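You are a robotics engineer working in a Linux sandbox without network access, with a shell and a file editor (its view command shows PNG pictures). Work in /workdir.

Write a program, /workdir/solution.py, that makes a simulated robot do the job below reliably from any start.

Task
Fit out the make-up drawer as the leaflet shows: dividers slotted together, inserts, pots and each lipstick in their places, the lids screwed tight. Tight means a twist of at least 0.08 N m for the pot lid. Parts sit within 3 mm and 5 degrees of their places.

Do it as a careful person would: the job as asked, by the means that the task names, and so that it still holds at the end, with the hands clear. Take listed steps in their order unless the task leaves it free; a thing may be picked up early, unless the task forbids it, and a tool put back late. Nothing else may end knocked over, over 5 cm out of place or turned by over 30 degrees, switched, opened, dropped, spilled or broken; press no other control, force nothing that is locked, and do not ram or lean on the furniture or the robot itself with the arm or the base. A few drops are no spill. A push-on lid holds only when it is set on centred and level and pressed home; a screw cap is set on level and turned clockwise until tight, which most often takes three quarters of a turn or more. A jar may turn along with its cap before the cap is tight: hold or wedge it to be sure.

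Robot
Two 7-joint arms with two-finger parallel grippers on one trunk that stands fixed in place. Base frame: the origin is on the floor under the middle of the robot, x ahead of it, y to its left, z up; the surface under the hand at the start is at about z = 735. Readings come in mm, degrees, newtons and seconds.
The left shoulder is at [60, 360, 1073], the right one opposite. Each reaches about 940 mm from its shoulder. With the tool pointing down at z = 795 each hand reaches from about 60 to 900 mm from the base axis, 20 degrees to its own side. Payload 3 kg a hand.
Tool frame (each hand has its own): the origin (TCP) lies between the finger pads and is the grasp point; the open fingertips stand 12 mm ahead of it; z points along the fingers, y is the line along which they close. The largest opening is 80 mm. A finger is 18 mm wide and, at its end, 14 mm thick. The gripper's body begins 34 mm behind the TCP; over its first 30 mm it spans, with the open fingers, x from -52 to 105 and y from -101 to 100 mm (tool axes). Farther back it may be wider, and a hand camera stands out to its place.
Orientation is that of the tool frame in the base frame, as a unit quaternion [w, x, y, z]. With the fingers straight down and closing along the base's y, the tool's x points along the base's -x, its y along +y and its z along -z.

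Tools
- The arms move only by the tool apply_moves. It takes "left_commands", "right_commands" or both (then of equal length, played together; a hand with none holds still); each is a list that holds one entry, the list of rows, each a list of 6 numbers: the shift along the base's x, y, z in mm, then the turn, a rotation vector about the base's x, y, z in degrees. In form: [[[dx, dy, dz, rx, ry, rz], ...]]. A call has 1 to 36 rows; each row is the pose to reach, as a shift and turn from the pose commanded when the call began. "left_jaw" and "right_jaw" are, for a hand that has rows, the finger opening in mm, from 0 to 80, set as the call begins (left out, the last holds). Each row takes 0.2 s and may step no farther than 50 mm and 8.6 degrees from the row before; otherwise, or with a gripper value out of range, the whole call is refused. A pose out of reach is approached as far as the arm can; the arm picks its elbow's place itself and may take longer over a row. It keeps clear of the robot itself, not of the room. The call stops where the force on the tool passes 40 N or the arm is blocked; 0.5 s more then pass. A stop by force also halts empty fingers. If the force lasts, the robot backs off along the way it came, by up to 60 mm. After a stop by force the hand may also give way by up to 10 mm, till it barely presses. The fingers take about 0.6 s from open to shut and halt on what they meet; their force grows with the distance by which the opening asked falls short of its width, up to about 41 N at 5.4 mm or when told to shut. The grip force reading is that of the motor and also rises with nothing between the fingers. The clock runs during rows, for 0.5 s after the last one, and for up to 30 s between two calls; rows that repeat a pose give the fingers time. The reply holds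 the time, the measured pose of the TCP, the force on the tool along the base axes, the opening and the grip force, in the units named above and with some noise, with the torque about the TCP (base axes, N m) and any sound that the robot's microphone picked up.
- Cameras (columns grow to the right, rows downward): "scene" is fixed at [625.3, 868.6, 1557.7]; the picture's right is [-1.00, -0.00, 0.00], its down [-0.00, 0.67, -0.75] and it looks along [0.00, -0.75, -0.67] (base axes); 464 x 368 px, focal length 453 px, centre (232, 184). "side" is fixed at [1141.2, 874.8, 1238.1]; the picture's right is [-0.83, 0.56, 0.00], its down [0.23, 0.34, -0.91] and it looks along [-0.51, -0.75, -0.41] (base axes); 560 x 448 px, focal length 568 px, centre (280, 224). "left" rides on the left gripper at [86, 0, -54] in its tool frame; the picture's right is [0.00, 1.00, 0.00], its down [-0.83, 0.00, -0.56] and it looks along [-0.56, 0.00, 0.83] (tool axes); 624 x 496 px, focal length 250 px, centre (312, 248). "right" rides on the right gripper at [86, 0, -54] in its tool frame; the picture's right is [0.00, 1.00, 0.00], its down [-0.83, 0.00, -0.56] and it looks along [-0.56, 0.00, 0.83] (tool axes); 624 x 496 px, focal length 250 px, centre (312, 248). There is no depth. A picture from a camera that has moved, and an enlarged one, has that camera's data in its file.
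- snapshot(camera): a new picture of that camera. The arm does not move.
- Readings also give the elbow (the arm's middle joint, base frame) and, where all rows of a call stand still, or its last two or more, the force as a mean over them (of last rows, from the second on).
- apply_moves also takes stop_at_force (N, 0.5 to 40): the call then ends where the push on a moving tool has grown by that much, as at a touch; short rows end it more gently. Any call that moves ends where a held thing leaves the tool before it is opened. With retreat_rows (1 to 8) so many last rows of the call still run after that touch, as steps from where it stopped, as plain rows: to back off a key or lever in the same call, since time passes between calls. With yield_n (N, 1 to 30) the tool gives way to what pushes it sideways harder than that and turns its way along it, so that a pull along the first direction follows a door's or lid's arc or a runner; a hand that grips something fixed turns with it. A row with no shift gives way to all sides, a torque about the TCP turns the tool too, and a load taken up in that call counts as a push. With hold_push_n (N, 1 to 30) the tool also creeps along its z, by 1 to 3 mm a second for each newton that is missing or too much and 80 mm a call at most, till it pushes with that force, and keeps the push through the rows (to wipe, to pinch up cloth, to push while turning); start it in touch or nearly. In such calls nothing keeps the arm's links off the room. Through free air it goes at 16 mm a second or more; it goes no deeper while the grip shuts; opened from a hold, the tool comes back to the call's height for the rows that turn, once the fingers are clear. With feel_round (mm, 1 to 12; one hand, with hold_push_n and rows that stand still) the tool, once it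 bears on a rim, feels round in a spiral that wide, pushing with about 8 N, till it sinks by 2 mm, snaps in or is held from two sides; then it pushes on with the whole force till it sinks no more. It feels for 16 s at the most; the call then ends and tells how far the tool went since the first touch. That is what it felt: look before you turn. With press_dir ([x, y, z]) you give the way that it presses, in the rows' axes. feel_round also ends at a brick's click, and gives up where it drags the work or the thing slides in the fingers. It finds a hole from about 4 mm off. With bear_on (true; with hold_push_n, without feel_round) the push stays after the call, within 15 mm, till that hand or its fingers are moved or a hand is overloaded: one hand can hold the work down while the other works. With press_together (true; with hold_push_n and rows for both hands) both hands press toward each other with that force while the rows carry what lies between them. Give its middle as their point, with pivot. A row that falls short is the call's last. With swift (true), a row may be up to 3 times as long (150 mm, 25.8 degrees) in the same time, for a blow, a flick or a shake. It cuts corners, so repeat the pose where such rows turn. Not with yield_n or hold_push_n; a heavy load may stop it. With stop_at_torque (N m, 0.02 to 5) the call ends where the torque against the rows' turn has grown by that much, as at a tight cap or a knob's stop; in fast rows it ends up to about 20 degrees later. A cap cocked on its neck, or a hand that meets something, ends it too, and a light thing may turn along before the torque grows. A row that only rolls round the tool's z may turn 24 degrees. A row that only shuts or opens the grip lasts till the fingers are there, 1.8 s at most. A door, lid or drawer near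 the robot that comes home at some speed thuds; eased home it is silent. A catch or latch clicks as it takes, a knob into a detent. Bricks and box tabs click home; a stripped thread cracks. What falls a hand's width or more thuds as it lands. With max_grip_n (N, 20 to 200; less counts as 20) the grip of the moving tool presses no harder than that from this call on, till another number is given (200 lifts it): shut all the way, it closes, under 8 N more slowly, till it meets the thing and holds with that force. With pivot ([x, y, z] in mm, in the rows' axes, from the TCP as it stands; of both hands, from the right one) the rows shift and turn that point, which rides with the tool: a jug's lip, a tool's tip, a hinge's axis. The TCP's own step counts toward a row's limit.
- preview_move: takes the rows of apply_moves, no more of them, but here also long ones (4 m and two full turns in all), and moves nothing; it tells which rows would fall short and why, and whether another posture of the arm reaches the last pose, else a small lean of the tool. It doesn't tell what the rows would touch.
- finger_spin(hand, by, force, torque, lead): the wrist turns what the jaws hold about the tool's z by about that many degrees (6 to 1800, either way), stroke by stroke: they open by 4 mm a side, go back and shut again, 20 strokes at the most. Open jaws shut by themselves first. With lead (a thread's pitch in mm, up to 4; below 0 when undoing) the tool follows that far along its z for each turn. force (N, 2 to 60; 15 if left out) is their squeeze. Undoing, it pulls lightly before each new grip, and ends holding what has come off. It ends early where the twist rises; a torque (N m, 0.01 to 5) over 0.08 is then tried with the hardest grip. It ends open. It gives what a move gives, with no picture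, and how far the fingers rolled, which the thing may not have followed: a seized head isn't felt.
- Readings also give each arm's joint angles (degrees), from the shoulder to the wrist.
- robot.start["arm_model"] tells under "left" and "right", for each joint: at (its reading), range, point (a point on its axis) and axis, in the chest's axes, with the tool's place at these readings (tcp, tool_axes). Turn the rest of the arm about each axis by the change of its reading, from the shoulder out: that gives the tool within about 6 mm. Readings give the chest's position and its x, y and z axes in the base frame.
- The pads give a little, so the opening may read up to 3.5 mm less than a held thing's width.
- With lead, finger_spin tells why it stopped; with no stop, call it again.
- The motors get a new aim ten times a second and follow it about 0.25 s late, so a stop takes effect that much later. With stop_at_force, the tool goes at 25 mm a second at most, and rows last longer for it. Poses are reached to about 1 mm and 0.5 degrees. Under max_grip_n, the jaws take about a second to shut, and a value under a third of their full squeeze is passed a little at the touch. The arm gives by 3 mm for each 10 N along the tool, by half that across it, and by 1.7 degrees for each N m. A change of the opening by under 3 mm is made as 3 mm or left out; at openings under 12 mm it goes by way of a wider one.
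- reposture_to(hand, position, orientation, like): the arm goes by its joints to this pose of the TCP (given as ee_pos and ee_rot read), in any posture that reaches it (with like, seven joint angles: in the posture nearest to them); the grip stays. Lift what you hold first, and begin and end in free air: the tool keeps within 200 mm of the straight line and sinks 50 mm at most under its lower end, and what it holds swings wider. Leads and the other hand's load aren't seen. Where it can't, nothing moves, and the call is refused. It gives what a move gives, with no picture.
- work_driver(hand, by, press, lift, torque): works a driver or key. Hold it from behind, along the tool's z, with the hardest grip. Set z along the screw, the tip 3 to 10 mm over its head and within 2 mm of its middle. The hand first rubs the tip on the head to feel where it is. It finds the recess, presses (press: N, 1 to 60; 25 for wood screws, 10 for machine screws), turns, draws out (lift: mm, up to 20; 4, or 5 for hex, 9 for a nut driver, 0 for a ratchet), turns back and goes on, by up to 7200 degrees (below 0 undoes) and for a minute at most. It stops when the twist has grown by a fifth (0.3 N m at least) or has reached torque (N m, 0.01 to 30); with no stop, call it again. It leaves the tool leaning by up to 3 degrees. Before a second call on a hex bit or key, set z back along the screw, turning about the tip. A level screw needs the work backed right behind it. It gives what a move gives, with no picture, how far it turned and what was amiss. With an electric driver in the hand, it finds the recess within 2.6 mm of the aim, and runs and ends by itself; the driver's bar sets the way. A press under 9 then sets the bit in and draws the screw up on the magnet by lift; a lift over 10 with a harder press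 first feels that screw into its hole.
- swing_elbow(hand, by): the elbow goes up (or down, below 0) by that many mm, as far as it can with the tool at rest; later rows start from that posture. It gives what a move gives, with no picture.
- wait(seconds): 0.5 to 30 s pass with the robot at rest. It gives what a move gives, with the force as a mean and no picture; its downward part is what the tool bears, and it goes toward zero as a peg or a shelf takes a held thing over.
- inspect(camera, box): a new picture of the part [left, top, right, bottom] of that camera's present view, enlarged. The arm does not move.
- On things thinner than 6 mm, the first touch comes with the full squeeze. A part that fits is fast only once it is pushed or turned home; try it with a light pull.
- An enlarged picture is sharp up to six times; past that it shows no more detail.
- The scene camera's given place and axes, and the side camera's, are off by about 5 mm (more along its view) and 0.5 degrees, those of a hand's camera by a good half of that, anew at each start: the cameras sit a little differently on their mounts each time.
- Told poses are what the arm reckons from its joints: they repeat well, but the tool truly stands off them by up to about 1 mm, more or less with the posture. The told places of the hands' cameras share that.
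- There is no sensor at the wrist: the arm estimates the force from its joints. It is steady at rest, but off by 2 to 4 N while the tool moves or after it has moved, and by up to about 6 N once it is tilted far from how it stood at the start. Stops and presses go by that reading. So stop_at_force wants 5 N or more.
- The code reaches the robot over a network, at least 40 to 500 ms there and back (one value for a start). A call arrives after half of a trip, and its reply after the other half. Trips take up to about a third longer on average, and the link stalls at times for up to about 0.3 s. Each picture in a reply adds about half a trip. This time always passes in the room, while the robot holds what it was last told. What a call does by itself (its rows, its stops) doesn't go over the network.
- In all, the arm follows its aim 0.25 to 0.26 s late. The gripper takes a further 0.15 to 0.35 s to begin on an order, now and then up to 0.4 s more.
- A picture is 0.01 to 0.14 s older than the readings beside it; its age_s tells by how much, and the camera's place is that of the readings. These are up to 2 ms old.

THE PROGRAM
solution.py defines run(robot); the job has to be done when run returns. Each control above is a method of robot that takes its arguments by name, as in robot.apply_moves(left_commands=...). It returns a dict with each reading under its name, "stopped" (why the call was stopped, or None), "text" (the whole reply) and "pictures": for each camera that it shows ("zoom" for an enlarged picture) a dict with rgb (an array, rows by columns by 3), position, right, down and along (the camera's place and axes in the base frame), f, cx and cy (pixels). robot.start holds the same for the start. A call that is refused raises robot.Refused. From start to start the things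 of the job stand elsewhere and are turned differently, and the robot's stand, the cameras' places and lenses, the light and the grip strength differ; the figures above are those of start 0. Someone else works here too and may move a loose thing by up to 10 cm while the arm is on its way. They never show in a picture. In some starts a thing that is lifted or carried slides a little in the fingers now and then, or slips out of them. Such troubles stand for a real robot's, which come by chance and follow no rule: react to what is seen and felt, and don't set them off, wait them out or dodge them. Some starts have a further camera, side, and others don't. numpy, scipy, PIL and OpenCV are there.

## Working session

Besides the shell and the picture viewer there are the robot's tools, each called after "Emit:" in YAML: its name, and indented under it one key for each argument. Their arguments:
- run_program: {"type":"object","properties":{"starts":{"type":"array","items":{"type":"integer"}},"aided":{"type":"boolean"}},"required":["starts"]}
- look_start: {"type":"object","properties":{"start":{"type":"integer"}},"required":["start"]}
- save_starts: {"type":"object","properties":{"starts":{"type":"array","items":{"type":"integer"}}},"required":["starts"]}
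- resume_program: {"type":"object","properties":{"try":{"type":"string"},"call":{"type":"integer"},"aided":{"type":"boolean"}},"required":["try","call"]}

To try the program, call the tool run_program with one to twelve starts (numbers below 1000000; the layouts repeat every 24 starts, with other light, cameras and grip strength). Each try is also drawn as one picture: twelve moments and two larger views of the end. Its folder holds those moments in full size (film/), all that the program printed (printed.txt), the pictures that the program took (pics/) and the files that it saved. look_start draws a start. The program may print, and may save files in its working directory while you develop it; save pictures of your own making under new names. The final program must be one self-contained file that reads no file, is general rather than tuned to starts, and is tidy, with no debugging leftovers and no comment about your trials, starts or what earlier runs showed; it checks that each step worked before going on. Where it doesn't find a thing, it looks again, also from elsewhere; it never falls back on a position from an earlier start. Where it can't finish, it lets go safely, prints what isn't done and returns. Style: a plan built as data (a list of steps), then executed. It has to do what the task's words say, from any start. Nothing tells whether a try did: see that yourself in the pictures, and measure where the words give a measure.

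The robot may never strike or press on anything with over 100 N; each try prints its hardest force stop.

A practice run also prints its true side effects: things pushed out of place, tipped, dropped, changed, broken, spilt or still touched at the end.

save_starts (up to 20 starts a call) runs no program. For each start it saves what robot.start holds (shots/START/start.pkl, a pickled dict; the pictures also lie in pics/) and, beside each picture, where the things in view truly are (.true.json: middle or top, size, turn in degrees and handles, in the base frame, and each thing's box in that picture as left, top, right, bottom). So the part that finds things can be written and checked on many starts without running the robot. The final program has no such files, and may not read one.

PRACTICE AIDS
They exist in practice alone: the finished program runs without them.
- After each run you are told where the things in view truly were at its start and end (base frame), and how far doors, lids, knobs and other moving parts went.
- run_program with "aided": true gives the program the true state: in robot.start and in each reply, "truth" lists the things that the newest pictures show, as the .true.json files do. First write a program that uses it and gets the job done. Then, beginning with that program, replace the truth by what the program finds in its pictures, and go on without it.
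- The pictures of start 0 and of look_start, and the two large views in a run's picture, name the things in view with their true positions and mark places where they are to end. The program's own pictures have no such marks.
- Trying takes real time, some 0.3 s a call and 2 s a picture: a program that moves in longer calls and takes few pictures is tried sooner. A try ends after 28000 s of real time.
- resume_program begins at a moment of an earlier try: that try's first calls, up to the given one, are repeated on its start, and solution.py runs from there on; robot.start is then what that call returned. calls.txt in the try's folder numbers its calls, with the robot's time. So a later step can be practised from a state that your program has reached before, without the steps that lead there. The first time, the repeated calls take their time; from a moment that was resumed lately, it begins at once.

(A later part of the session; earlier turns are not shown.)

```bash
cd /workdir && ls && wc -l src/*.py && cat src/0_head.py src/a_geom.py src/b_shapes.py
```

```text
dev.py
exp.py
explib.py
fitlib.py
m1.py
m2.py
mk.py
mkres.py
mont.py
pics
runs
shots
show.py
solution.py
src
start0
sub.py
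t1.py
t2.py
t3.py
t4.py
t5.py
t6.py
t7.py
tmp
truth.py
x_a.py
x_b.py
x_dev.py
x_survey.py
   36 src/0_head.py
  176 src/a_geom.py
  158 src/b_shapes.py
  195 src/c_vision.py
  102 src/d_detect.py
  123 src/e_arm.py
  213 src/f_scene.py
  161 src/g_handle.py
 1164 total
"""Fit out the make-up drawer: dividers, inserts, lipsticks, pots and lids, in the leaflet's order.

Lengths are in mm, angles in degrees, forces in newtons. Poses are 4 x 4 matrices in the base frame.
The drawer's frame lies under the middle of its floor, x to the right and y to the back as seen from the knob.
"""
import copy
import heapq
import itertools
from collections import namedtuple
from functools import cached_property, lru_cache

import cv2
import numpy as np
from numpy.linalg import inv, norm
from scipy import ndimage
from scipy.optimize import least_squares
from scipy.spatial.transform import Rotation

TABLE = 735.0
HIGH = TABLE + 315
FLOOR, RIM, PANEL = 6.0, 52.3, 68.5
DIVIDER_HEIGHT, POT_HEIGHT = 28.0, 36.0
RACK_FLOOR, RACK_RIBS, RACK_SLOTS = 10.0, 18.5, (-70, -35, 0, 35, 70)


FINGERTIP = 12.3
MOUNT_SIGMA = np.array([3, 3, 6, 0.35, 0.35, 0.35])

# Hue with its leeway, then the ranges of saturation and value, all after white balance.
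COLOURS = {
    'pink': ((353, 24), (0.12, 0.6), (0.3, 2)), 'teal': ((183, 16), (0.25, 2), (0.05, 2)),
    'purple': ((305, 30), (0.22, 2), (0, 0.55)), 'pale': ((50, 90), (-1, 0.18), (0.68, 2)),
    'red': ((356, 10), (0.55, 2), (0.15, 2)), 'orange': ((20, 9), (0.55, 2), (0.3, 2)),
    'blue': ((223, 14), (0.45, 2), (0.1, 2)), 'black': ((0, 400), (-1, 0.55), (-1, 0.24)),
    'gold': ((45, 13), (0.33, 2), (0.2, 2)), 'wood': ((32, 14), (0.4, 2), (0.05, 2)),
}
# ---------------------------------------------------------------- geometry

def frame(x=0.0, y=0.0, z=0.0, yaw=0.0):
    """An upright pose as a 4 x 4 matrix."""
    c, s = np.cos(np.radians(yaw)), np.sin(np.radians(yaw))
    return np.array([[c, -s, 0, x], [s, c, 0, y], [0, 0, 1, z], [0, 0, 0, 1.0]])


def twist(v):
    """The pose for a shift v[:3] and a rotation vector v[3:]."""
    pose = np.eye(4)
    pose[:3, :3] = Rotation.from_rotvec(v[3:], degrees=True).as_matrix()
    pose[:3, 3] = v[:3]
    return pose


def untwist(pose):
    return np.r_[pose[:3, 3], Rotation.from_matrix(pose[:3, :3]).as_rotvec(degrees=True)]


def apply(pose, points):
    return np.asarray(points, float) @ pose[:3, :3].T + pose[:3, 3]


def raised(pose, dz):
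    return frame(z=dz) @ pose


def at_height(pose, z):
    return raised(pose, z - pose[2, 3])


def wrap(angle, period=360.0):
    return (angle + period / 2) % period - period / 2


def bearing(v):
    return np.degrees(np.arctan2(v[1], v[0]))


def yaw_of(pose):
    return bearing(pose[:, 0])


def tilt_of(pose):
    return np.degrees(np.arccos(np.clip(pose[2, 2], -1, 1)))


def levelled(pose, z):
    return frame(pose[0, 3], pose[1, 3], z, yaw_of(pose))


def apart(a, b):
    """Distance over the ground between two poses."""
    return norm(a[:2, 3] - b[:2, 3])


def nearest_twin(pose, like, period):
    """Of the turns of a pose that look alike, the one nearest to another pose."""
    turn = yaw_of(inv(pose) @ like)
    return pose @ frame(yaw=turn - wrap(turn, period) if period else turn)


def tool_pose(x, y, z, heading, pitch=0.0):
    """Fingers down, the camera looking along the heading; pitch swings the fingertips that way."""
    return frame(x, y, z, heading) @ twist([0, 0, 0, 0, 180 - pitch, 0])


def heading_of(tool):
    return bearing(tool[:, 1]) - 90


def pitch_of(tool):
    return np.degrees(np.arctan2(-tool[2, 0], -tool[2, 2]))


def rectangle(x0, x1, y0, y1):
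    return np.array([[x0, y0], [x1, y0], [x1, y1], [x0, y1]], float)


def square(half, x=0.0, y=0.0):
    return rectangle(x - half, x + half, y - half, y + half)


def disc(radius, sides=16):
    a = np.arange(sides) * 2 * np.pi / sides
    return radius * np.c_[np.cos(a), np.sin(a)]


def outline_normals(polygon):
    d = np.roll(polygon, -1, 0) - polygon
    return np.c_[d[:, 1], -d[:, 0]] / (norm(d, axis=1, keepdims=True) + 1e-9)


def gap(a, b):
    """Clearance between two convex polygons, below zero where they overlap."""
    axes = np.vstack([outline_normals(a), outline_normals(b)])
    pa, pb = a @ axes.T, b @ axes.T
    return np.maximum(pa.min(0) - pb.max(0), pb.min(0) - pa.max(0)).max()


def hull(points):
    return cv2.convexHull(np.asarray(points, np.float32)[:, :2].copy())[:, 0].astype(float)


class Solid:
    """A convex prism: a counter-clockwise outline between two heights."""

    def __init__(self, outline, z0, z1):
        n = outline_normals(outline)
        self.planes = np.vstack([np.c_[n, np.zeros(len(n)), (n * outline).sum(1)], [0, 0, 1, z1], [0, 0, -1, -z0]])
        self.corners = np.vstack([np.c_[outline, np.full(len(outline), z)] for z in (z0, z1)])

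    def moved(self, pose):
        other = copy.copy(self)
        normals = self.planes[:, :3] @ pose[:3, :3].T
        other.planes, other.corners = np.c_[normals, self.planes[:, 3] + normals @ pose[:3, 3]], apply(pose, self.corners)
        return other

    def depth(self, points):
        """How far inside each point lies, below zero outside."""
        return (self.planes[:, 3] - points @ self.planes[:, :3].T).min(-1)

    def hides(self, points, eye, grow):
        room = self.planes[:, 3] + grow - points @ self.planes[:, :3].T
        rate = (eye - points) @ self.planes[:, :3].T
        t = room / np.where(abs(rate) < 1e-9, 1e-9, rate)
        enter = np.where(rate <= -1e-9, t, 0).max(1)
        leave = np.where(rate > -1e-9, t, 1).min(1)
        return enter < leave


def ring(outline, z):
    corners = np.c_[outline, np.full(len(outline), z)]
    return list(zip(corners, np.roll(corners, -1, 0)))


def posts(outline, z0, z1):
    return [((x, y, z0), (x, y, z1)) for x, y in outline]


class Shape:
    """A body: its solids, and points along the edges that a camera can see on it."""

    def __init__(self, solids, edges=(), step=2.0):
        self.solids = solids
        self.corners = np.vstack([s.corners for s in solids])
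        points, tangents = [np.zeros((0, 3))], [np.zeros((0, 3))]
        for a, b in np.array(edges, float):
            length = norm(b - a)
            n = max(1, int(length / step))
            trim = min(1.5 / length, 0.2)
            points.append(a + (b - a) * (trim + (1 - 2 * trim) * (np.arange(n)[:, None] + 0.5) / n))
            tangents.append(np.tile((b - a) / length, (n, 1)))
        self.points, self.tangents = np.vstack(points), np.vstack(tangents)

    def plus(self, other, pose):
        """This shape with another one set into it."""
        both = Shape(self.solids + [s.moved(pose) for s in other.solids])
        both.points = np.vstack([self.points, apply(pose, other.points)])
        both.tangents = np.vstack([self.tangents, other.tangents @ pose[:3, :3].T])
        return both

    def hides(self, pose, points, eye, grow):
        back = inv(pose)
        points, eye = apply(back, points), apply(back, eye)
        return np.any([s.hides(points, eye, grow) for s in self.solids], axis=0)

    def depth(self, pose, points):
        points = apply(inv(pose), points)
        return np.max([s.depth(points) for s in self.solids], axis=0)

    def footprint(self, pose):
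        return hull(apply(pose, self.corners))


# ---------------------------------------------------------------- the things (origins under their middles)

def drawer_shape():
    inner, outer, panel = rectangle(-126, 126, -94, 94), rectangle(-138, 138, -106, 106), rectangle(-148, 148, -120, -106)
    edges = ring(inner, FLOOR) + ring(inner, RIM) + ring(outer, RIM)[1:] + ring(panel, PANEL)
    grooves = [frame(x, 94 * s, 0, 90 * s) for x in (-64, 0, 64) for s in (-1, 1)]
    grooves += [frame(126 * s, y, 0, 90 - 90 * s) for y in (-32, 32) for s in (-1, 1)]
    for groove in grooves:
        sides = posts([(0, -2.35), (0, 2.35)], FLOOR, RIM) + ring(rectangle(0, 4.2, -2.35, 2.35), RIM)[:3]
        edges += [apply(groove, side) for side in sides]
    walls = [rectangle(-138, -126, -106, 106), rectangle(126, 138, -106, 106),
             rectangle(-126, 126, 94, 106), rectangle(-126, 126, -106, -94)]
    solids = [Solid(w, 0, RIM - 0.01) for w in walls] + [Solid(panel, 0, PANEL), Solid(inner, 0, FLOOR),
                                                         Solid(rectangle(-12, 12, -148, -120), 22, 46)]
    return Shape(solids, edges, 4.0)


def divider_shape(half, notches):
    body = rectangle(-half, half, -2, 2)
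    ends = [-half + 0.5] + [x + s * 3.2 for x in notches for s in (-1, 1)] + [half - 0.5]
    edges = posts(body, 1, 27)
    for x0, x1 in zip(ends[::2], ends[1::2]):
        edges += ring(rectangle(x0, x1, -2, 2), DIVIDER_HEIGHT)
        edges += [((x, y, DIVIDER_HEIGHT), (x, y + 1, DIVIDER_HEIGHT)) for x in (x0, x1) for y in (-1.5, -0.5, 0.5)]
    return Shape([Solid(body, 0, DIVIDER_HEIGHT)], edges, 4.0)


def rack_shape():
    base = rectangle(-65, 65, -84.5, 84.5)
    ribs = [rectangle(-65, 65, y - 8.4, y + 8.4) for y in RACK_SLOTS]
    edges = ring(base, 0) + ring(base, RACK_FLOOR) + [e for rib in ribs for e in ring(rib, RACK_RIBS)]
    return Shape([Solid(base, 0, RACK_FLOOR)] + [Solid(rib, 0, RACK_RIBS) for rib in ribs], edges, 4.0)


def stand_shape():
    low, high = rectangle(-28.3, 28.3, -28.3, 0), rectangle(-28.3, 28.3, 0, 28.3)
    edges = ring(square(28.3), 0.3) + ring(high, 39.7) + [e for k, e in enumerate(ring(low, 32.8)) if k != 2]
    edges += posts(low[:2], 0, 33) + posts(high[2:], 0, 40)
    for x, y in itertools.product((-13.5, 13.5), repeat=2):
        edges += ring(square(9.15, x, y), 40 if y > 0 else 33)
    return Shape([Solid(low, 0, 32.8), Solid(high, 0, 39.7)], edges)


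def caddy_shape():
    edges = ring(square(28.3), 0.3) + ring(square(28.3), 37.4) + ring(square(25.5), 37.4) + posts(square(27.8), 0, 38)
    return Shape([Solid(square(27.8), 0, 37.4)], edges)


def pad_shape():
    edges = ring(square(28.2), 0.3) + ring(square(28.2), 30) + posts(square(28.1), 0, 30)
    solids = [Solid(square(28.1), 0, 30)]
    for y in (-18.5, 0, 18.5):
        arc = [(y + 8 * np.cos(a), 31 + 8 * np.sin(a)) for a in np.linspace(0.2, np.pi - 0.2, 7)]
        edges += [((x, *a), (x, *b)) for x in (-27.5, 27.5) for a, b in zip(arc, arc[1:])]
        solids += [Solid(rectangle(-27.4, 27.4, y - 5.5, y + 5.5), 0, 37.5)]
    return Shape(solids, edges)


def pot_shape():
    edges = ring(square(27.1), 0.3) + ring(square(26.9), 25.3) + posts(square(26.9), 0, 25)
    edges += ring(disc(13.4, 36), POT_HEIGHT) + ring(disc(16.1, 36), 26)
    return Shape([Solid(square(26.9), 0, 25.3), Solid(disc(16), 0, POT_HEIGHT)], edges)


def lipstick_shape():
    edges = ring(square(8.2), 0.2) + ring(square(8.2), 17.6) + ring(square(7.9), 49.8)
    edges += posts(square(8.2), 0, 17.6) + posts(square(7.95), 17.6, 50)
    return Shape([Solid(square(8.2), 0, 17.6), Solid(square(7.95), 0, 49.8)], edges, 1.5)


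def lid_shape():
    edges = ring(disc(19.85, 48), 0.2) + ring(disc(19.1, 48), 14.6)
    return Shape([Solid(disc(19.8), 0, 13.6), Solid(disc(19), 0, 14.6)], edges)


def leaflet_shape():
    """A board that leans back by 30 degrees, its origin under the middle of its lower edge."""
    face = np.array([(-211, 0, 2), (211, 0, 2), (211, 152, 265), (-211, 152, 265)], float)
    board = Solid(rectangle(-211, 211, 0, 155), 0, 265)
    board.planes = np.vstack([board.planes, [0, -0.866, 0.5, 1]])
    return Shape([board], list(zip(face, np.roll(face, -1, 0))), 8.0)


def hand_shape(opening):
    """The gripper in its tool frame, as it blocks the view."""
    solids = [Solid(rectangle(-22, 22, -101, 101), -110, -34)]
    for s in (-1, 1):
        for y0, y1, z0, z1 in ((0, 14.5, -10, 12), (5, 21, -20, -10), (11, 27, -34, -20)):
            solids.append(Solid(rectangle(-10, 10, *sorted((s * (opening / 2 + y0), s * (opening / 2 + y1)))), z0, z1))
    return Shape(solids)


@lru_cache
def hand_points(opening):
    """Points on the skin of the gripper, its camera and the wrist, in the tool frame."""
    half = opening / 2
    finger = [(x, s * (half + y), z) for s in (-1, 1) for x in (-9, -3, 3, 9)
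              for y, z in ((0, 12), (7, 12), (14, 12), (14.5, 4), (14.5, -8), (21, -18), (27, -26))]
    body = itertools.product((-21, -7, 7, 21), np.linspace(-101, 101, 21), (-34, -100))
    camera = [(x, y, z) for y in (-14, 0, 14) for x, z in ((98, -48), (78, -62), (114, -70), (-52, -56))]
    wrist = [(x, y, z) for x, y in disc(85, 12) for z in (-130, -200)]
    return np.array(finger + list(body) + camera + wrist, float)


def lattice(x, y):
    return np.array(list(itertools.product(x, y)), float)


def blob(colour, inside, outside, heights):
    """Marks of a body that has one colour within a radius and not beyond another."""
    core = np.vstack([disc(inside * k / 3, 4 * k) for k in (1, 2, 3)])
    return [(colour, z, core, 1 / len(heights)) for z in heights] + [(colour, heights[0], disc(outside), -1)]


def leaflet_marks():
    """Pale paper around three rows of three drawings."""
    marks = [('pale', z, lattice(range(-195, 200, 15), [0.577 * z]), 0.25) for z in (12, 86)]
    for z in (47, 123, 199):
        paper, drawings = lattice((-200, -190, -76, -60, 60, 76, 190, 200), [0.577 * z]), lattice((-136, 0, 136), (-8, 8))
        marks += [('pale', z, paper, 0.2), ('pale', z, drawings + [0, 0.577 * z], -0.36)]
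    return marks


def rack_marks():
    comb = [(x, y) for y in RACK_SLOTS for x in range(-120, 121, 12) if abs(x) < 90 or y > 0]
    around = [(x, y) for x in (-112, 112) for y in RACK_SLOTS[:3]] + list(lattice(range(-60, 61, 30), (-105, 105)))
    return [('wood', z, np.array(comb, float), 1 / 2) for z in (34, 22)] + [('wood', 34, np.array(around, float), -0.7)]


def stand_marks():
    bars = [(a, b) for a in (-25.5, 0, 25.5) for b in range(-24, 25, 6)]
    return [('pale', 36, np.array(bars + [(b, a) for a, b in bars]), 1.3), ('pale', 36, square(13.5), -0.4),
            ('pale', 36, disc(46), -1)]


def lipstick_marks(colour):
    return blob(colour, 5, 16, (46, 35, 24)) + [('gold', 6, disc(7, 8), 0.4)]


# period: the turn after which a thing looks the same, 0 if it is round.
# marks: (colour, height, points, weight) that tell it from its surroundings.
# hold: the width and height of the part to grip, how deep to grip it, at which headings, how far off its middle.
Kind = namedtuple('Kind', 'name shape period marks hold', defaults=(None, None))
Hold = namedtuple('Hold', 'width top depth headings offset', defaults=(0,))
SQUARE, DIAGONAL, ANY = range(0, 360, 90), range(45, 360, 90), range(0, 360, 15)
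DRAWER = Kind('drawer', drawer_shape(), 360)
LEAFLET = Kind('leaflet', leaflet_shape(), 360, leaflet_marks())
RACK = Kind('rack', rack_shape(), 360, rack_marks())
LONG = Kind('long divider', divider_shape(129.5, (-64, 0, 64)), 180, None, Hold(4, 28, 9, (0, 180)))
SHORT = Kind('short divider', divider_shape(97.5, ()), 180, None, Hold(4, 28, 9, (0, 180), 10))
CADDY = Kind('pin caddy', caddy_shape(), 90, blob('teal', 26, 44, (36, 22)), Hold(57, 38, 9, SQUARE))
PAD = Kind('ring pad', pad_shape(), 180, blob('purple', 25, 44, (32, 20)), Hold(57, 36, 11, SQUARE))
STAND = Kind('lipstick stand', stand_shape(), 360, stand_marks(), Hold(57, 36, 9, SQUARE))
POT = Kind('pot', pot_shape(), 90, blob('pink', 24, 43, (25, 14)), Hold(33, 36, 7, DIAGONAL))
LID = Kind('lid', lid_shape(), 0, blob('gold', 17, 27, (14,)), Hold(40, 15, 6, ANY))
RED, ORANGE, BLACK, BLUE = (Kind(colour + ' lipstick', lipstick_shape(), 90, lipstick_marks(colour), Hold(16, 50, 10, SQUARE))
                            for colour in ('red', 'orange', 'black', 'blue'))
STOCK = ((POT, 4), (CADDY, 1), (PAD, 1), (STAND, 1), (RED, 1), (ORANGE, 1), (BLUE, 1), (BLACK, 1), (LID, 4))
```

```bash
cd /workdir && cat src/c_vision.py src/d_detect.py
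```

```text
# ---------------------------------------------------------------- pictures and edge fitting

class View:
    """A picture with its camera. blockers: (shape, pose) pairs that stood in the way when it was taken."""

    def __init__(self, picture, mount=None, white=255.0):
        self.rgb, self.white = picture['rgb'], white
        u, _, vt = np.linalg.svd(np.array([picture['right'], picture['down'], picture['along']], float).T)
        self.told = np.eye(4)
        self.told[:3, :3], self.told[:3, 3] = u @ vt, picture['position']
        self.pose = self.told if mount is None else self.told @ mount
        self.focal = picture['f']
        self.centre = np.array([picture['cx'], picture['cy']]) - 0.5
        self.blockers, self.likenesses = [], {}

    @cached_property
    def tone(self):
        """The picture with its dark parts lifted, so that edges in shade count too."""
        return 16 * np.sqrt(self.rgb.astype(np.float32) + 8)

    @cached_property
    def hsv(self):
        return cv2.split(cv2.cvtColor((self.rgb / self.white).astype(np.float32), cv2.COLOR_RGB2HSV))

    def likeness(self, colour):
        """How much each pixel looks like a colour, from 0 to 1."""
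        if colour not in self.likenesses:
            (hue, width), saturations, values = COLOURS[colour]
            h, s, v = self.hsv
            like = np.maximum(np.clip(2.5 - 2 * abs(wrap(h - hue)) / width, 0, 1), np.clip(2 - s / 0.035, 0, 1))
            for channel, (low, high) in ((s, saturations), (v, values)):
                like *= np.clip(np.minimum(channel - low, high - channel) / 0.1 + 0.5, 0, 1)
            self.likenesses[colour] = like
        return self.likenesses[colour]

    @property
    def eye(self):
        return self.pose[:3, 3]

    def local(self, points):
        return (points - self.eye) @ self.pose[:3, :3]

    def project(self, points, nearest=1e-3):
        q = self.local(points)
        return self.centre + self.focal * q[..., :2] / np.maximum(q[..., 2:], nearest)

    def meets(self, uv, z):
        """Where the rays through some pixels meet a level plane."""
        rays = np.c_[(uv - self.centre) / self.focal, np.ones(len(uv))] @ self.pose[:3, :3].T
        return self.eye + rays * (z - self.eye[2]) / np.minimum(rays[:, 2:], -1e-3)

    def shows(self, points, others=(), border=4):
        """Which points lie in the picture with nothing known in front of them."""
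        uv = self.project(points)
        seen = ((uv > border) & (uv < np.array(self.rgb.shape[1::-1]) - 1 - border)).all(-1)
        for shape, pose in self.blockers + list(others):
            box = self.project(apply(pose, shape.corners))
            near = seen & ((uv > box.min(0) - 8) & (uv < box.max(0) + 8)).all(-1)
            if near.any():
                seen[near] = ~shape.hides(pose, points[near], self.eye, 0.8)
        return seen


def pixels(image, uv):
    uv = uv.astype(np.float32)
    return cv2.remap(image, uv[..., 0], uv[..., 1], cv2.INTER_LINEAR, borderMode=cv2.BORDER_REPLICATE)


class Probe:
    """The edge strength of one view along lines that cross a shape's visible edges."""

    def __init__(self, view, shape, pose, reach, others):
        points, tangents = apply(pose, shape.points), shape.tangents @ pose[:3, :3].T
        self.view = view
        self.used = view.shows(points, others) & ~shape.hides(pose, points, view.eye, -0.3)
        points, tangents = points[self.used], tangents[self.used]
        self.count = len(points)
        if not self.count:
            return
        self.uv = view.project(points)
        along = view.project(points + 0.2 * tangents) - self.uv
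        along /= norm(along, axis=1, keepdims=True) + 1e-9
        self.normal = along[:, ::-1] * [-1, 1]
        self.scale = view.focal / view.local(points)[:, 2]
        self.step = np.maximum(1.0, self.scale * reach / 40)
        self.half = int(np.ceil(max(2, (reach * self.scale / self.step).max())))
        across = np.arange(-self.half - 2, self.half + 3)[None, :, None] * (self.normal * self.step[:, None])[:, None]
        line = np.mean([pixels(view.tone, (self.uv + k * along)[:, None] + across) for k in (-3, -1.5, 0, 1.5, 3)], 0)
        self.strength = norm(line[:, 2:] - line[:, :-2], axis=2) / 2

    def slopes(self, points, pivot):
        """Pixels across each edge per mm and degree that the body moves in the pivot frame."""
        q = self.view.local(points)
        pull = np.c_[self.normal, -(self.normal * q[:, :2]).sum(1) / q[:, 2]] * (self.view.focal / q[:, 2:])
        pull = pull @ self.view.pose[:3, :3].T @ pivot[:3, :3]
        return np.c_[pull, np.radians(np.cross(apply(inv(pivot), points), pull))]

    def peaks(self, reach):
        """The best edge on each line: its offset in pixels and whether it stands out."""
        g = self.strength
        offsets = np.arange(-self.half, self.half + 1) * self.step[:, None]
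        limit = np.maximum(reach * self.scale, 2)[:, None]
        merit = g[:, 1:-1] * (g[:, 1:-1] >= g[:, 2:]) * (g[:, 1:-1] > g[:, :-2])
        merit = merit * np.exp(-(offsets / limit) ** 2) * (abs(offsets) <= limit)
        rows, k = np.arange(len(g)), merit.argmax(1)
        a, b, c = g[rows, k], g[rows, k + 1], g[rows, k + 2]
        shift = np.clip(0.5 * (a - c) / np.minimum(a - 2 * b + c, -1e-6), -1, 1)
        return offsets[rows, k] + shift * self.step, (merit[rows, k] > 0) & (b > 1.8)


Fit = namedtuple('Fit', 'pose score count')


def vote(shape, pose, views, spans, pivot, others):
    """The pose within the spans, six half-ranges in the pivot frame, whose edges gather most contrast."""
    radius = norm(apply(inv(pivot) @ pose, shape.points), axis=1).mean()
    travel = np.asarray(spans, float) * np.r_[1, 1, 1, [np.radians(radius)] * 3]
    grain = max(0.5, travel.max() / 10)
    axes = [np.linspace(-s, s, 2 * int(np.ceil(t / grain)) + 1) for s, t in zip(spans, travel)]
    moves = np.stack(np.meshgrid(*axes, indexing='ij'), -1).reshape(-1, 6).astype(np.float32)
    total = np.zeros(len(moves))
    for view in views:
        probe = Probe(view, shape, pose, norm(travel) + 1, others)
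        if probe.count:
            keep = np.arange(0, probe.count, probe.count // 400 + 1)
            slopes = (probe.slopes(apply(pose, shape.points[probe.used]), pivot) / probe.step[:, None])[keep]
            g = probe.strength[keep]
            g = ndimage.gaussian_filter1d(g / (g + 8), 0.4 * grain * np.median(probe.scale / probe.step), axis=1)
            index = np.clip(np.rint(moves @ slopes.T.astype(np.float32)).astype(np.int32) + probe.half + 1, 0, g.shape[1] - 1)
            total += g[np.arange(len(keep)), index].sum(1) * probe.count / len(keep)
    return pivot @ twist(moves[total.argmax()]) @ inv(pivot) @ pose if total.any() else pose


def fit(shape, pose, views, sigma, spans=None, pivot=None, others=(), mount_sigma=None, reaches=(2.0, 1.2, 0.8, 0.8)):
    """Fit a shape's edges to pictures.

    sigma tells how free the pose is along and about the axes of the pivot frame (the pose itself unless given).
    With mount_sigma the views' common camera mount is fitted too. The score is the share of visible edge points
    that have an edge under them."""
    offset = np.eye(4) if pivot is None else inv(pose) @ pivot
    if spans is not None:
        pose = vote(shape, pose, views, spans, pose @ offset, others)
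    prior = 1 / np.maximum(np.r_[sigma, np.zeros(6) if mount_sigma is None else mount_sigma], 1e-4) ** 2
    moved, score, count = np.zeros(12), 0.0, 0
    for reach in reaches:
        slopes, misses, floors, count = [], [], [], 0
        for view in views:
            probe = Probe(view, shape, pose, reach, others)
            if probe.count:
                points = apply(pose, shape.points[probe.used])
                miss, found = probe.peaks(reach)
                both = np.c_[probe.slopes(points, pose @ offset), -probe.slopes(points, view.pose)]
                slopes.append((both / probe.scale[:, None])[found])
                misses.append((miss / probe.scale)[found])
                floors.append(0.5 / probe.scale[found])
                count += probe.count
        if sum(map(len, misses)) < 8:
            return Fit(pose, 0.0, count)
        slopes, misses, floors = np.vstack(slopes), np.concatenate(misses), np.concatenate(floors)
        step = np.zeros(12)
        for _ in range(5):
            noise = np.hypot(0.25, floors)
            weight = 1 / (1 + ((misses - slopes @ step) / np.hypot(0.25 * reach, floors)) ** 2) / noise ** 2 / 4
            step = np.linalg.solve((slopes.T * weight) @ slopes + np.diag(prior), slopes.T @ (weight * misses) - prior * moved)
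        moved += step
        pose = pose @ offset @ twist(step[:6]) @ inv(offset)
        if mount_sigma is not None:
            for view in views:
                view.pose = view.pose @ twist(step[6:])
        score = (abs(misses - slopes @ step) < np.hypot(0.45, floors)).sum() / count
    return Fit(pose, score, count)




def calibrate(views, drawer):
    """Fit the drawer together with the mount of the camera that took the views. Gives the fit and the mount."""
    singles = [(v, fit(DRAWER.shape, drawer, [v], [5, 5, 5, 0, 0, 1], [20, 20, 0, 0, 0, 2], reaches=(4, 3, 2)))
               for v in views]
    points = DRAWER.shape.points[::40]
    sightings = [(v, v.local(apply(f.pose, points))) for v, f in singles if f.score > 0.5 and f.count > 200]

    def misses(p):
        errors = [p[:6] / MOUNT_SIGMA / 3, p[6:] / 100]
        for view, seen in sightings:
            q = apply(inv(view.told @ twist(p[:6])) @ drawer @ frame(p[6], p[7], 0, p[8]), points)
            errors.append(np.cross(q, seen / norm(seen, axis=1, keepdims=True)).ravel() / len(points) ** 0.5)
        return np.concatenate(errors)

    p = least_squares(misses, np.zeros(9), loss='soft_l1', f_scale=0.3).x
    for view in views:
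        view.pose = view.told @ twist(p[:6])
    found = fit(DRAWER.shape, drawer @ frame(p[6], p[7], 0, p[8]), views, [3, 3, 0, 0, 0, 1],
                mount_sigma=MOUNT_SIGMA / 2, reaches=(2.5, 1.5, 1.0, 0.8, 0.8))
    return found, inv(views[0].told) @ views[0].pose
# ---------------------------------------------------------------- finding things

def ground(centre, half, step, z):
    """A level square grid of points around a centre."""
    ticks = np.arange(-int(half / step), int(half / step) + 1) * step
    x, y = np.meshgrid(centre[0] + ticks, centre[1] + ticks)
    return np.dstack([x, y, np.full(x.shape, z)])


def summits(score, count, spacing):
    """Indices of the highest peaks of a map that lie at least so many cells apart."""
    score, found = score.copy(), []
    rows, columns = np.indices(score.shape)
    for _ in range(count):
        i = np.unravel_index(score.argmax(), score.shape)
        found.append(i)
        score[np.hypot(rows - i[0], columns - i[1]) < spacing] = -np.inf
    return found


def spot_drawer(view):
    """The best fit of the drawer in one picture, tried wherever a pale rim encloses a dark patch of the right size."""
    pale = cv2.morphologyEx(cv2.GaussianBlur(view.rgb.min(2), (0, 0), 0.7), cv2.MORPH_CLOSE, np.ones((3, 3)))
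    guesses = []
    for level in range(40, 220, 12):
        dark = cv2.morphologyEx((pale < level).astype(np.uint8), cv2.MORPH_OPEN, np.ones((5, 5)))
        for contour in cv2.findContours(dark, cv2.RETR_LIST, cv2.CHAIN_APPROX_NONE)[0]:
            if len(contour) > 80:
                patch = view.meets(contour[:, 0], TABLE + RIM)[:, :2].astype(np.float32)
                (x, y), (a, b), angle = cv2.minAreaRect(patch)
                guess = frame(x, y, TABLE, angle + 90 * (b > a))
                if 170 < max(a, b) < 280 and 110 < min(a, b) < 215 and cv2.contourArea(patch) > 0.75 * a * b:
                    guesses.append((a * b, guess))
    fits, tried = [Fit(np.eye(4), 0.0, 0)], []
    for _, guess in sorted(guesses, key=lambda g: -g[0]):
        if all(apart(guess, other) > 15 for other in tried):
            tried.append(guess)
            fits += [fit(DRAWER.shape, guess @ frame(yaw=turn), [view], [10, 10, 5, 0, 0, 5], spans=[36, 36, 0, 0, 0, 6],
                         reaches=(5, 3, 2, 2)) for turn in (0, 180)]
    return max(fits, key=lambda f: f.score * (f.count > 300))


def white_of(views, drawer):
    """The colour that the drawer's white rim has in a camera's pictures."""
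    rim = apply(drawer, [(x, y, RIM) for x in (-132, 132) for y in range(-90, 91, 10)])
    samples = [pixels(v.rgb, v.project(rim)[None])[0][v.shows(rim)] for v in views]
    return np.median(np.vstack(samples + [[210, 210, 210]]), 0)


def colour_map(views, colour, grid, others):
    """How much each point of a level grid has a colour, as a mean over the views that show it."""
    total, weights, coarse = 0, 0.2, grid[2::5, 2::5]
    corners = np.array([(0, 0), (-1, 0), (-1, -1), (0, -1)]) % len(grid)
    for view in views:
        seen = view.shows(coarse.reshape(-1, 3), others).reshape(coarse.shape[:2])
        if seen.any():
            weight = seen * np.minimum(1, 400 / norm(coarse - view.eye, axis=2)) ** 2
            weight = cv2.resize(weight.astype(np.float32), grid.shape[:2])
            warp = cv2.getPerspectiveTransform(view.project(grid[tuple(corners.T)], -np.inf).astype(np.float32),
                                               corners[:, ::-1].astype(np.float32))
            total += weight * cv2.warpPerspective(view.likeness(colour), warp, grid.shape[:2])
            weights += weight
    return total / weights + np.zeros(grid.shape[:2], np.float32)


def scan(kind, views, centre, half, step, yaws, count, taken, others):
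    """The poses around a centre where a kind's marks match best, with their scores, keeping off the taken outlines."""
    margin = step * int(max(abs(m[2]).max() for m in kind.marks) * 1.42 / step + 1)
    grid = ground(centre, half + margin, step, TABLE)
    layers = {(colour, z): colour_map(views, colour, grid + [0, 0, z], others) for colour, z in {m[:2] for m in kind.marks}}
    scores, pad = np.zeros((len(yaws), len(grid), len(grid)), np.float32), int(margin / step)
    for score, yaw in zip(scores, yaws):
        for colour, z, points, weight in kind.marks:
            kernel = np.zeros((2 * pad + 1, 2 * pad + 1), np.float32)
            columns, rows = np.rint(points @ frame(yaw=yaw)[:2, :2].T / step).astype(int).T + pad
            np.add.at(kernel, (rows, columns), weight / len(points))
            score += cv2.filter2D(layers[colour, z], -1, kernel)
    best = scores.max(0)
    for outline in taken:
        cv2.fillConvexPoly(best, np.rint((outline - grid[0, 0, :2]) / step).astype(np.int32), -1)
    best[norm(grid[..., :2] - centre[:2], axis=2) > half] = -1
    return [(frame(*grid[i][:2], TABLE, yaws[scores[:, i[0], i[1]].argmax()]), best[i])
            for i in summits(best, count, 0.7 * margin / step)]


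def runs_crosswise(pose, views):
    """Whether the rolls on top of the pad run along the y of this pose."""
    top = apply(pose, ground((0, 0), 20, 2.0, 35))
    patches = [pixels(view.tone, view.project(top)).mean(2) for view in views]
    return sum(p.mean(0).std() - p.mean(1).std() for p in patches) > 0


def settle(kind, pose, views, others=()):
    """The best edge fit of an upright thing whose place is roughly known and whose turn is not."""
    middle = apply(pose, kind.shape.corners.mean(0))[None]
    views = sorted((v for v in views if v.shows(middle, others)[0]), key=lambda v: norm(v.eye - middle))[:5]
    fits = [fit(kind.shape, pose @ frame(yaw=yaw), views, [3, 3, 0, 0, 0, 5], [6, 6, 0, 0, 0, 10], others=others)
            for yaw in range(0, kind.period or 1, 18)]
    found = max(fits, key=lambda f: f.score)
    if kind is PAD and runs_crosswise(found.pose, views):
        return fit(kind.shape, found.pose @ frame(yaw=90), views, [3, 3, 0, 0, 0, 5], others=others)
    return found
```

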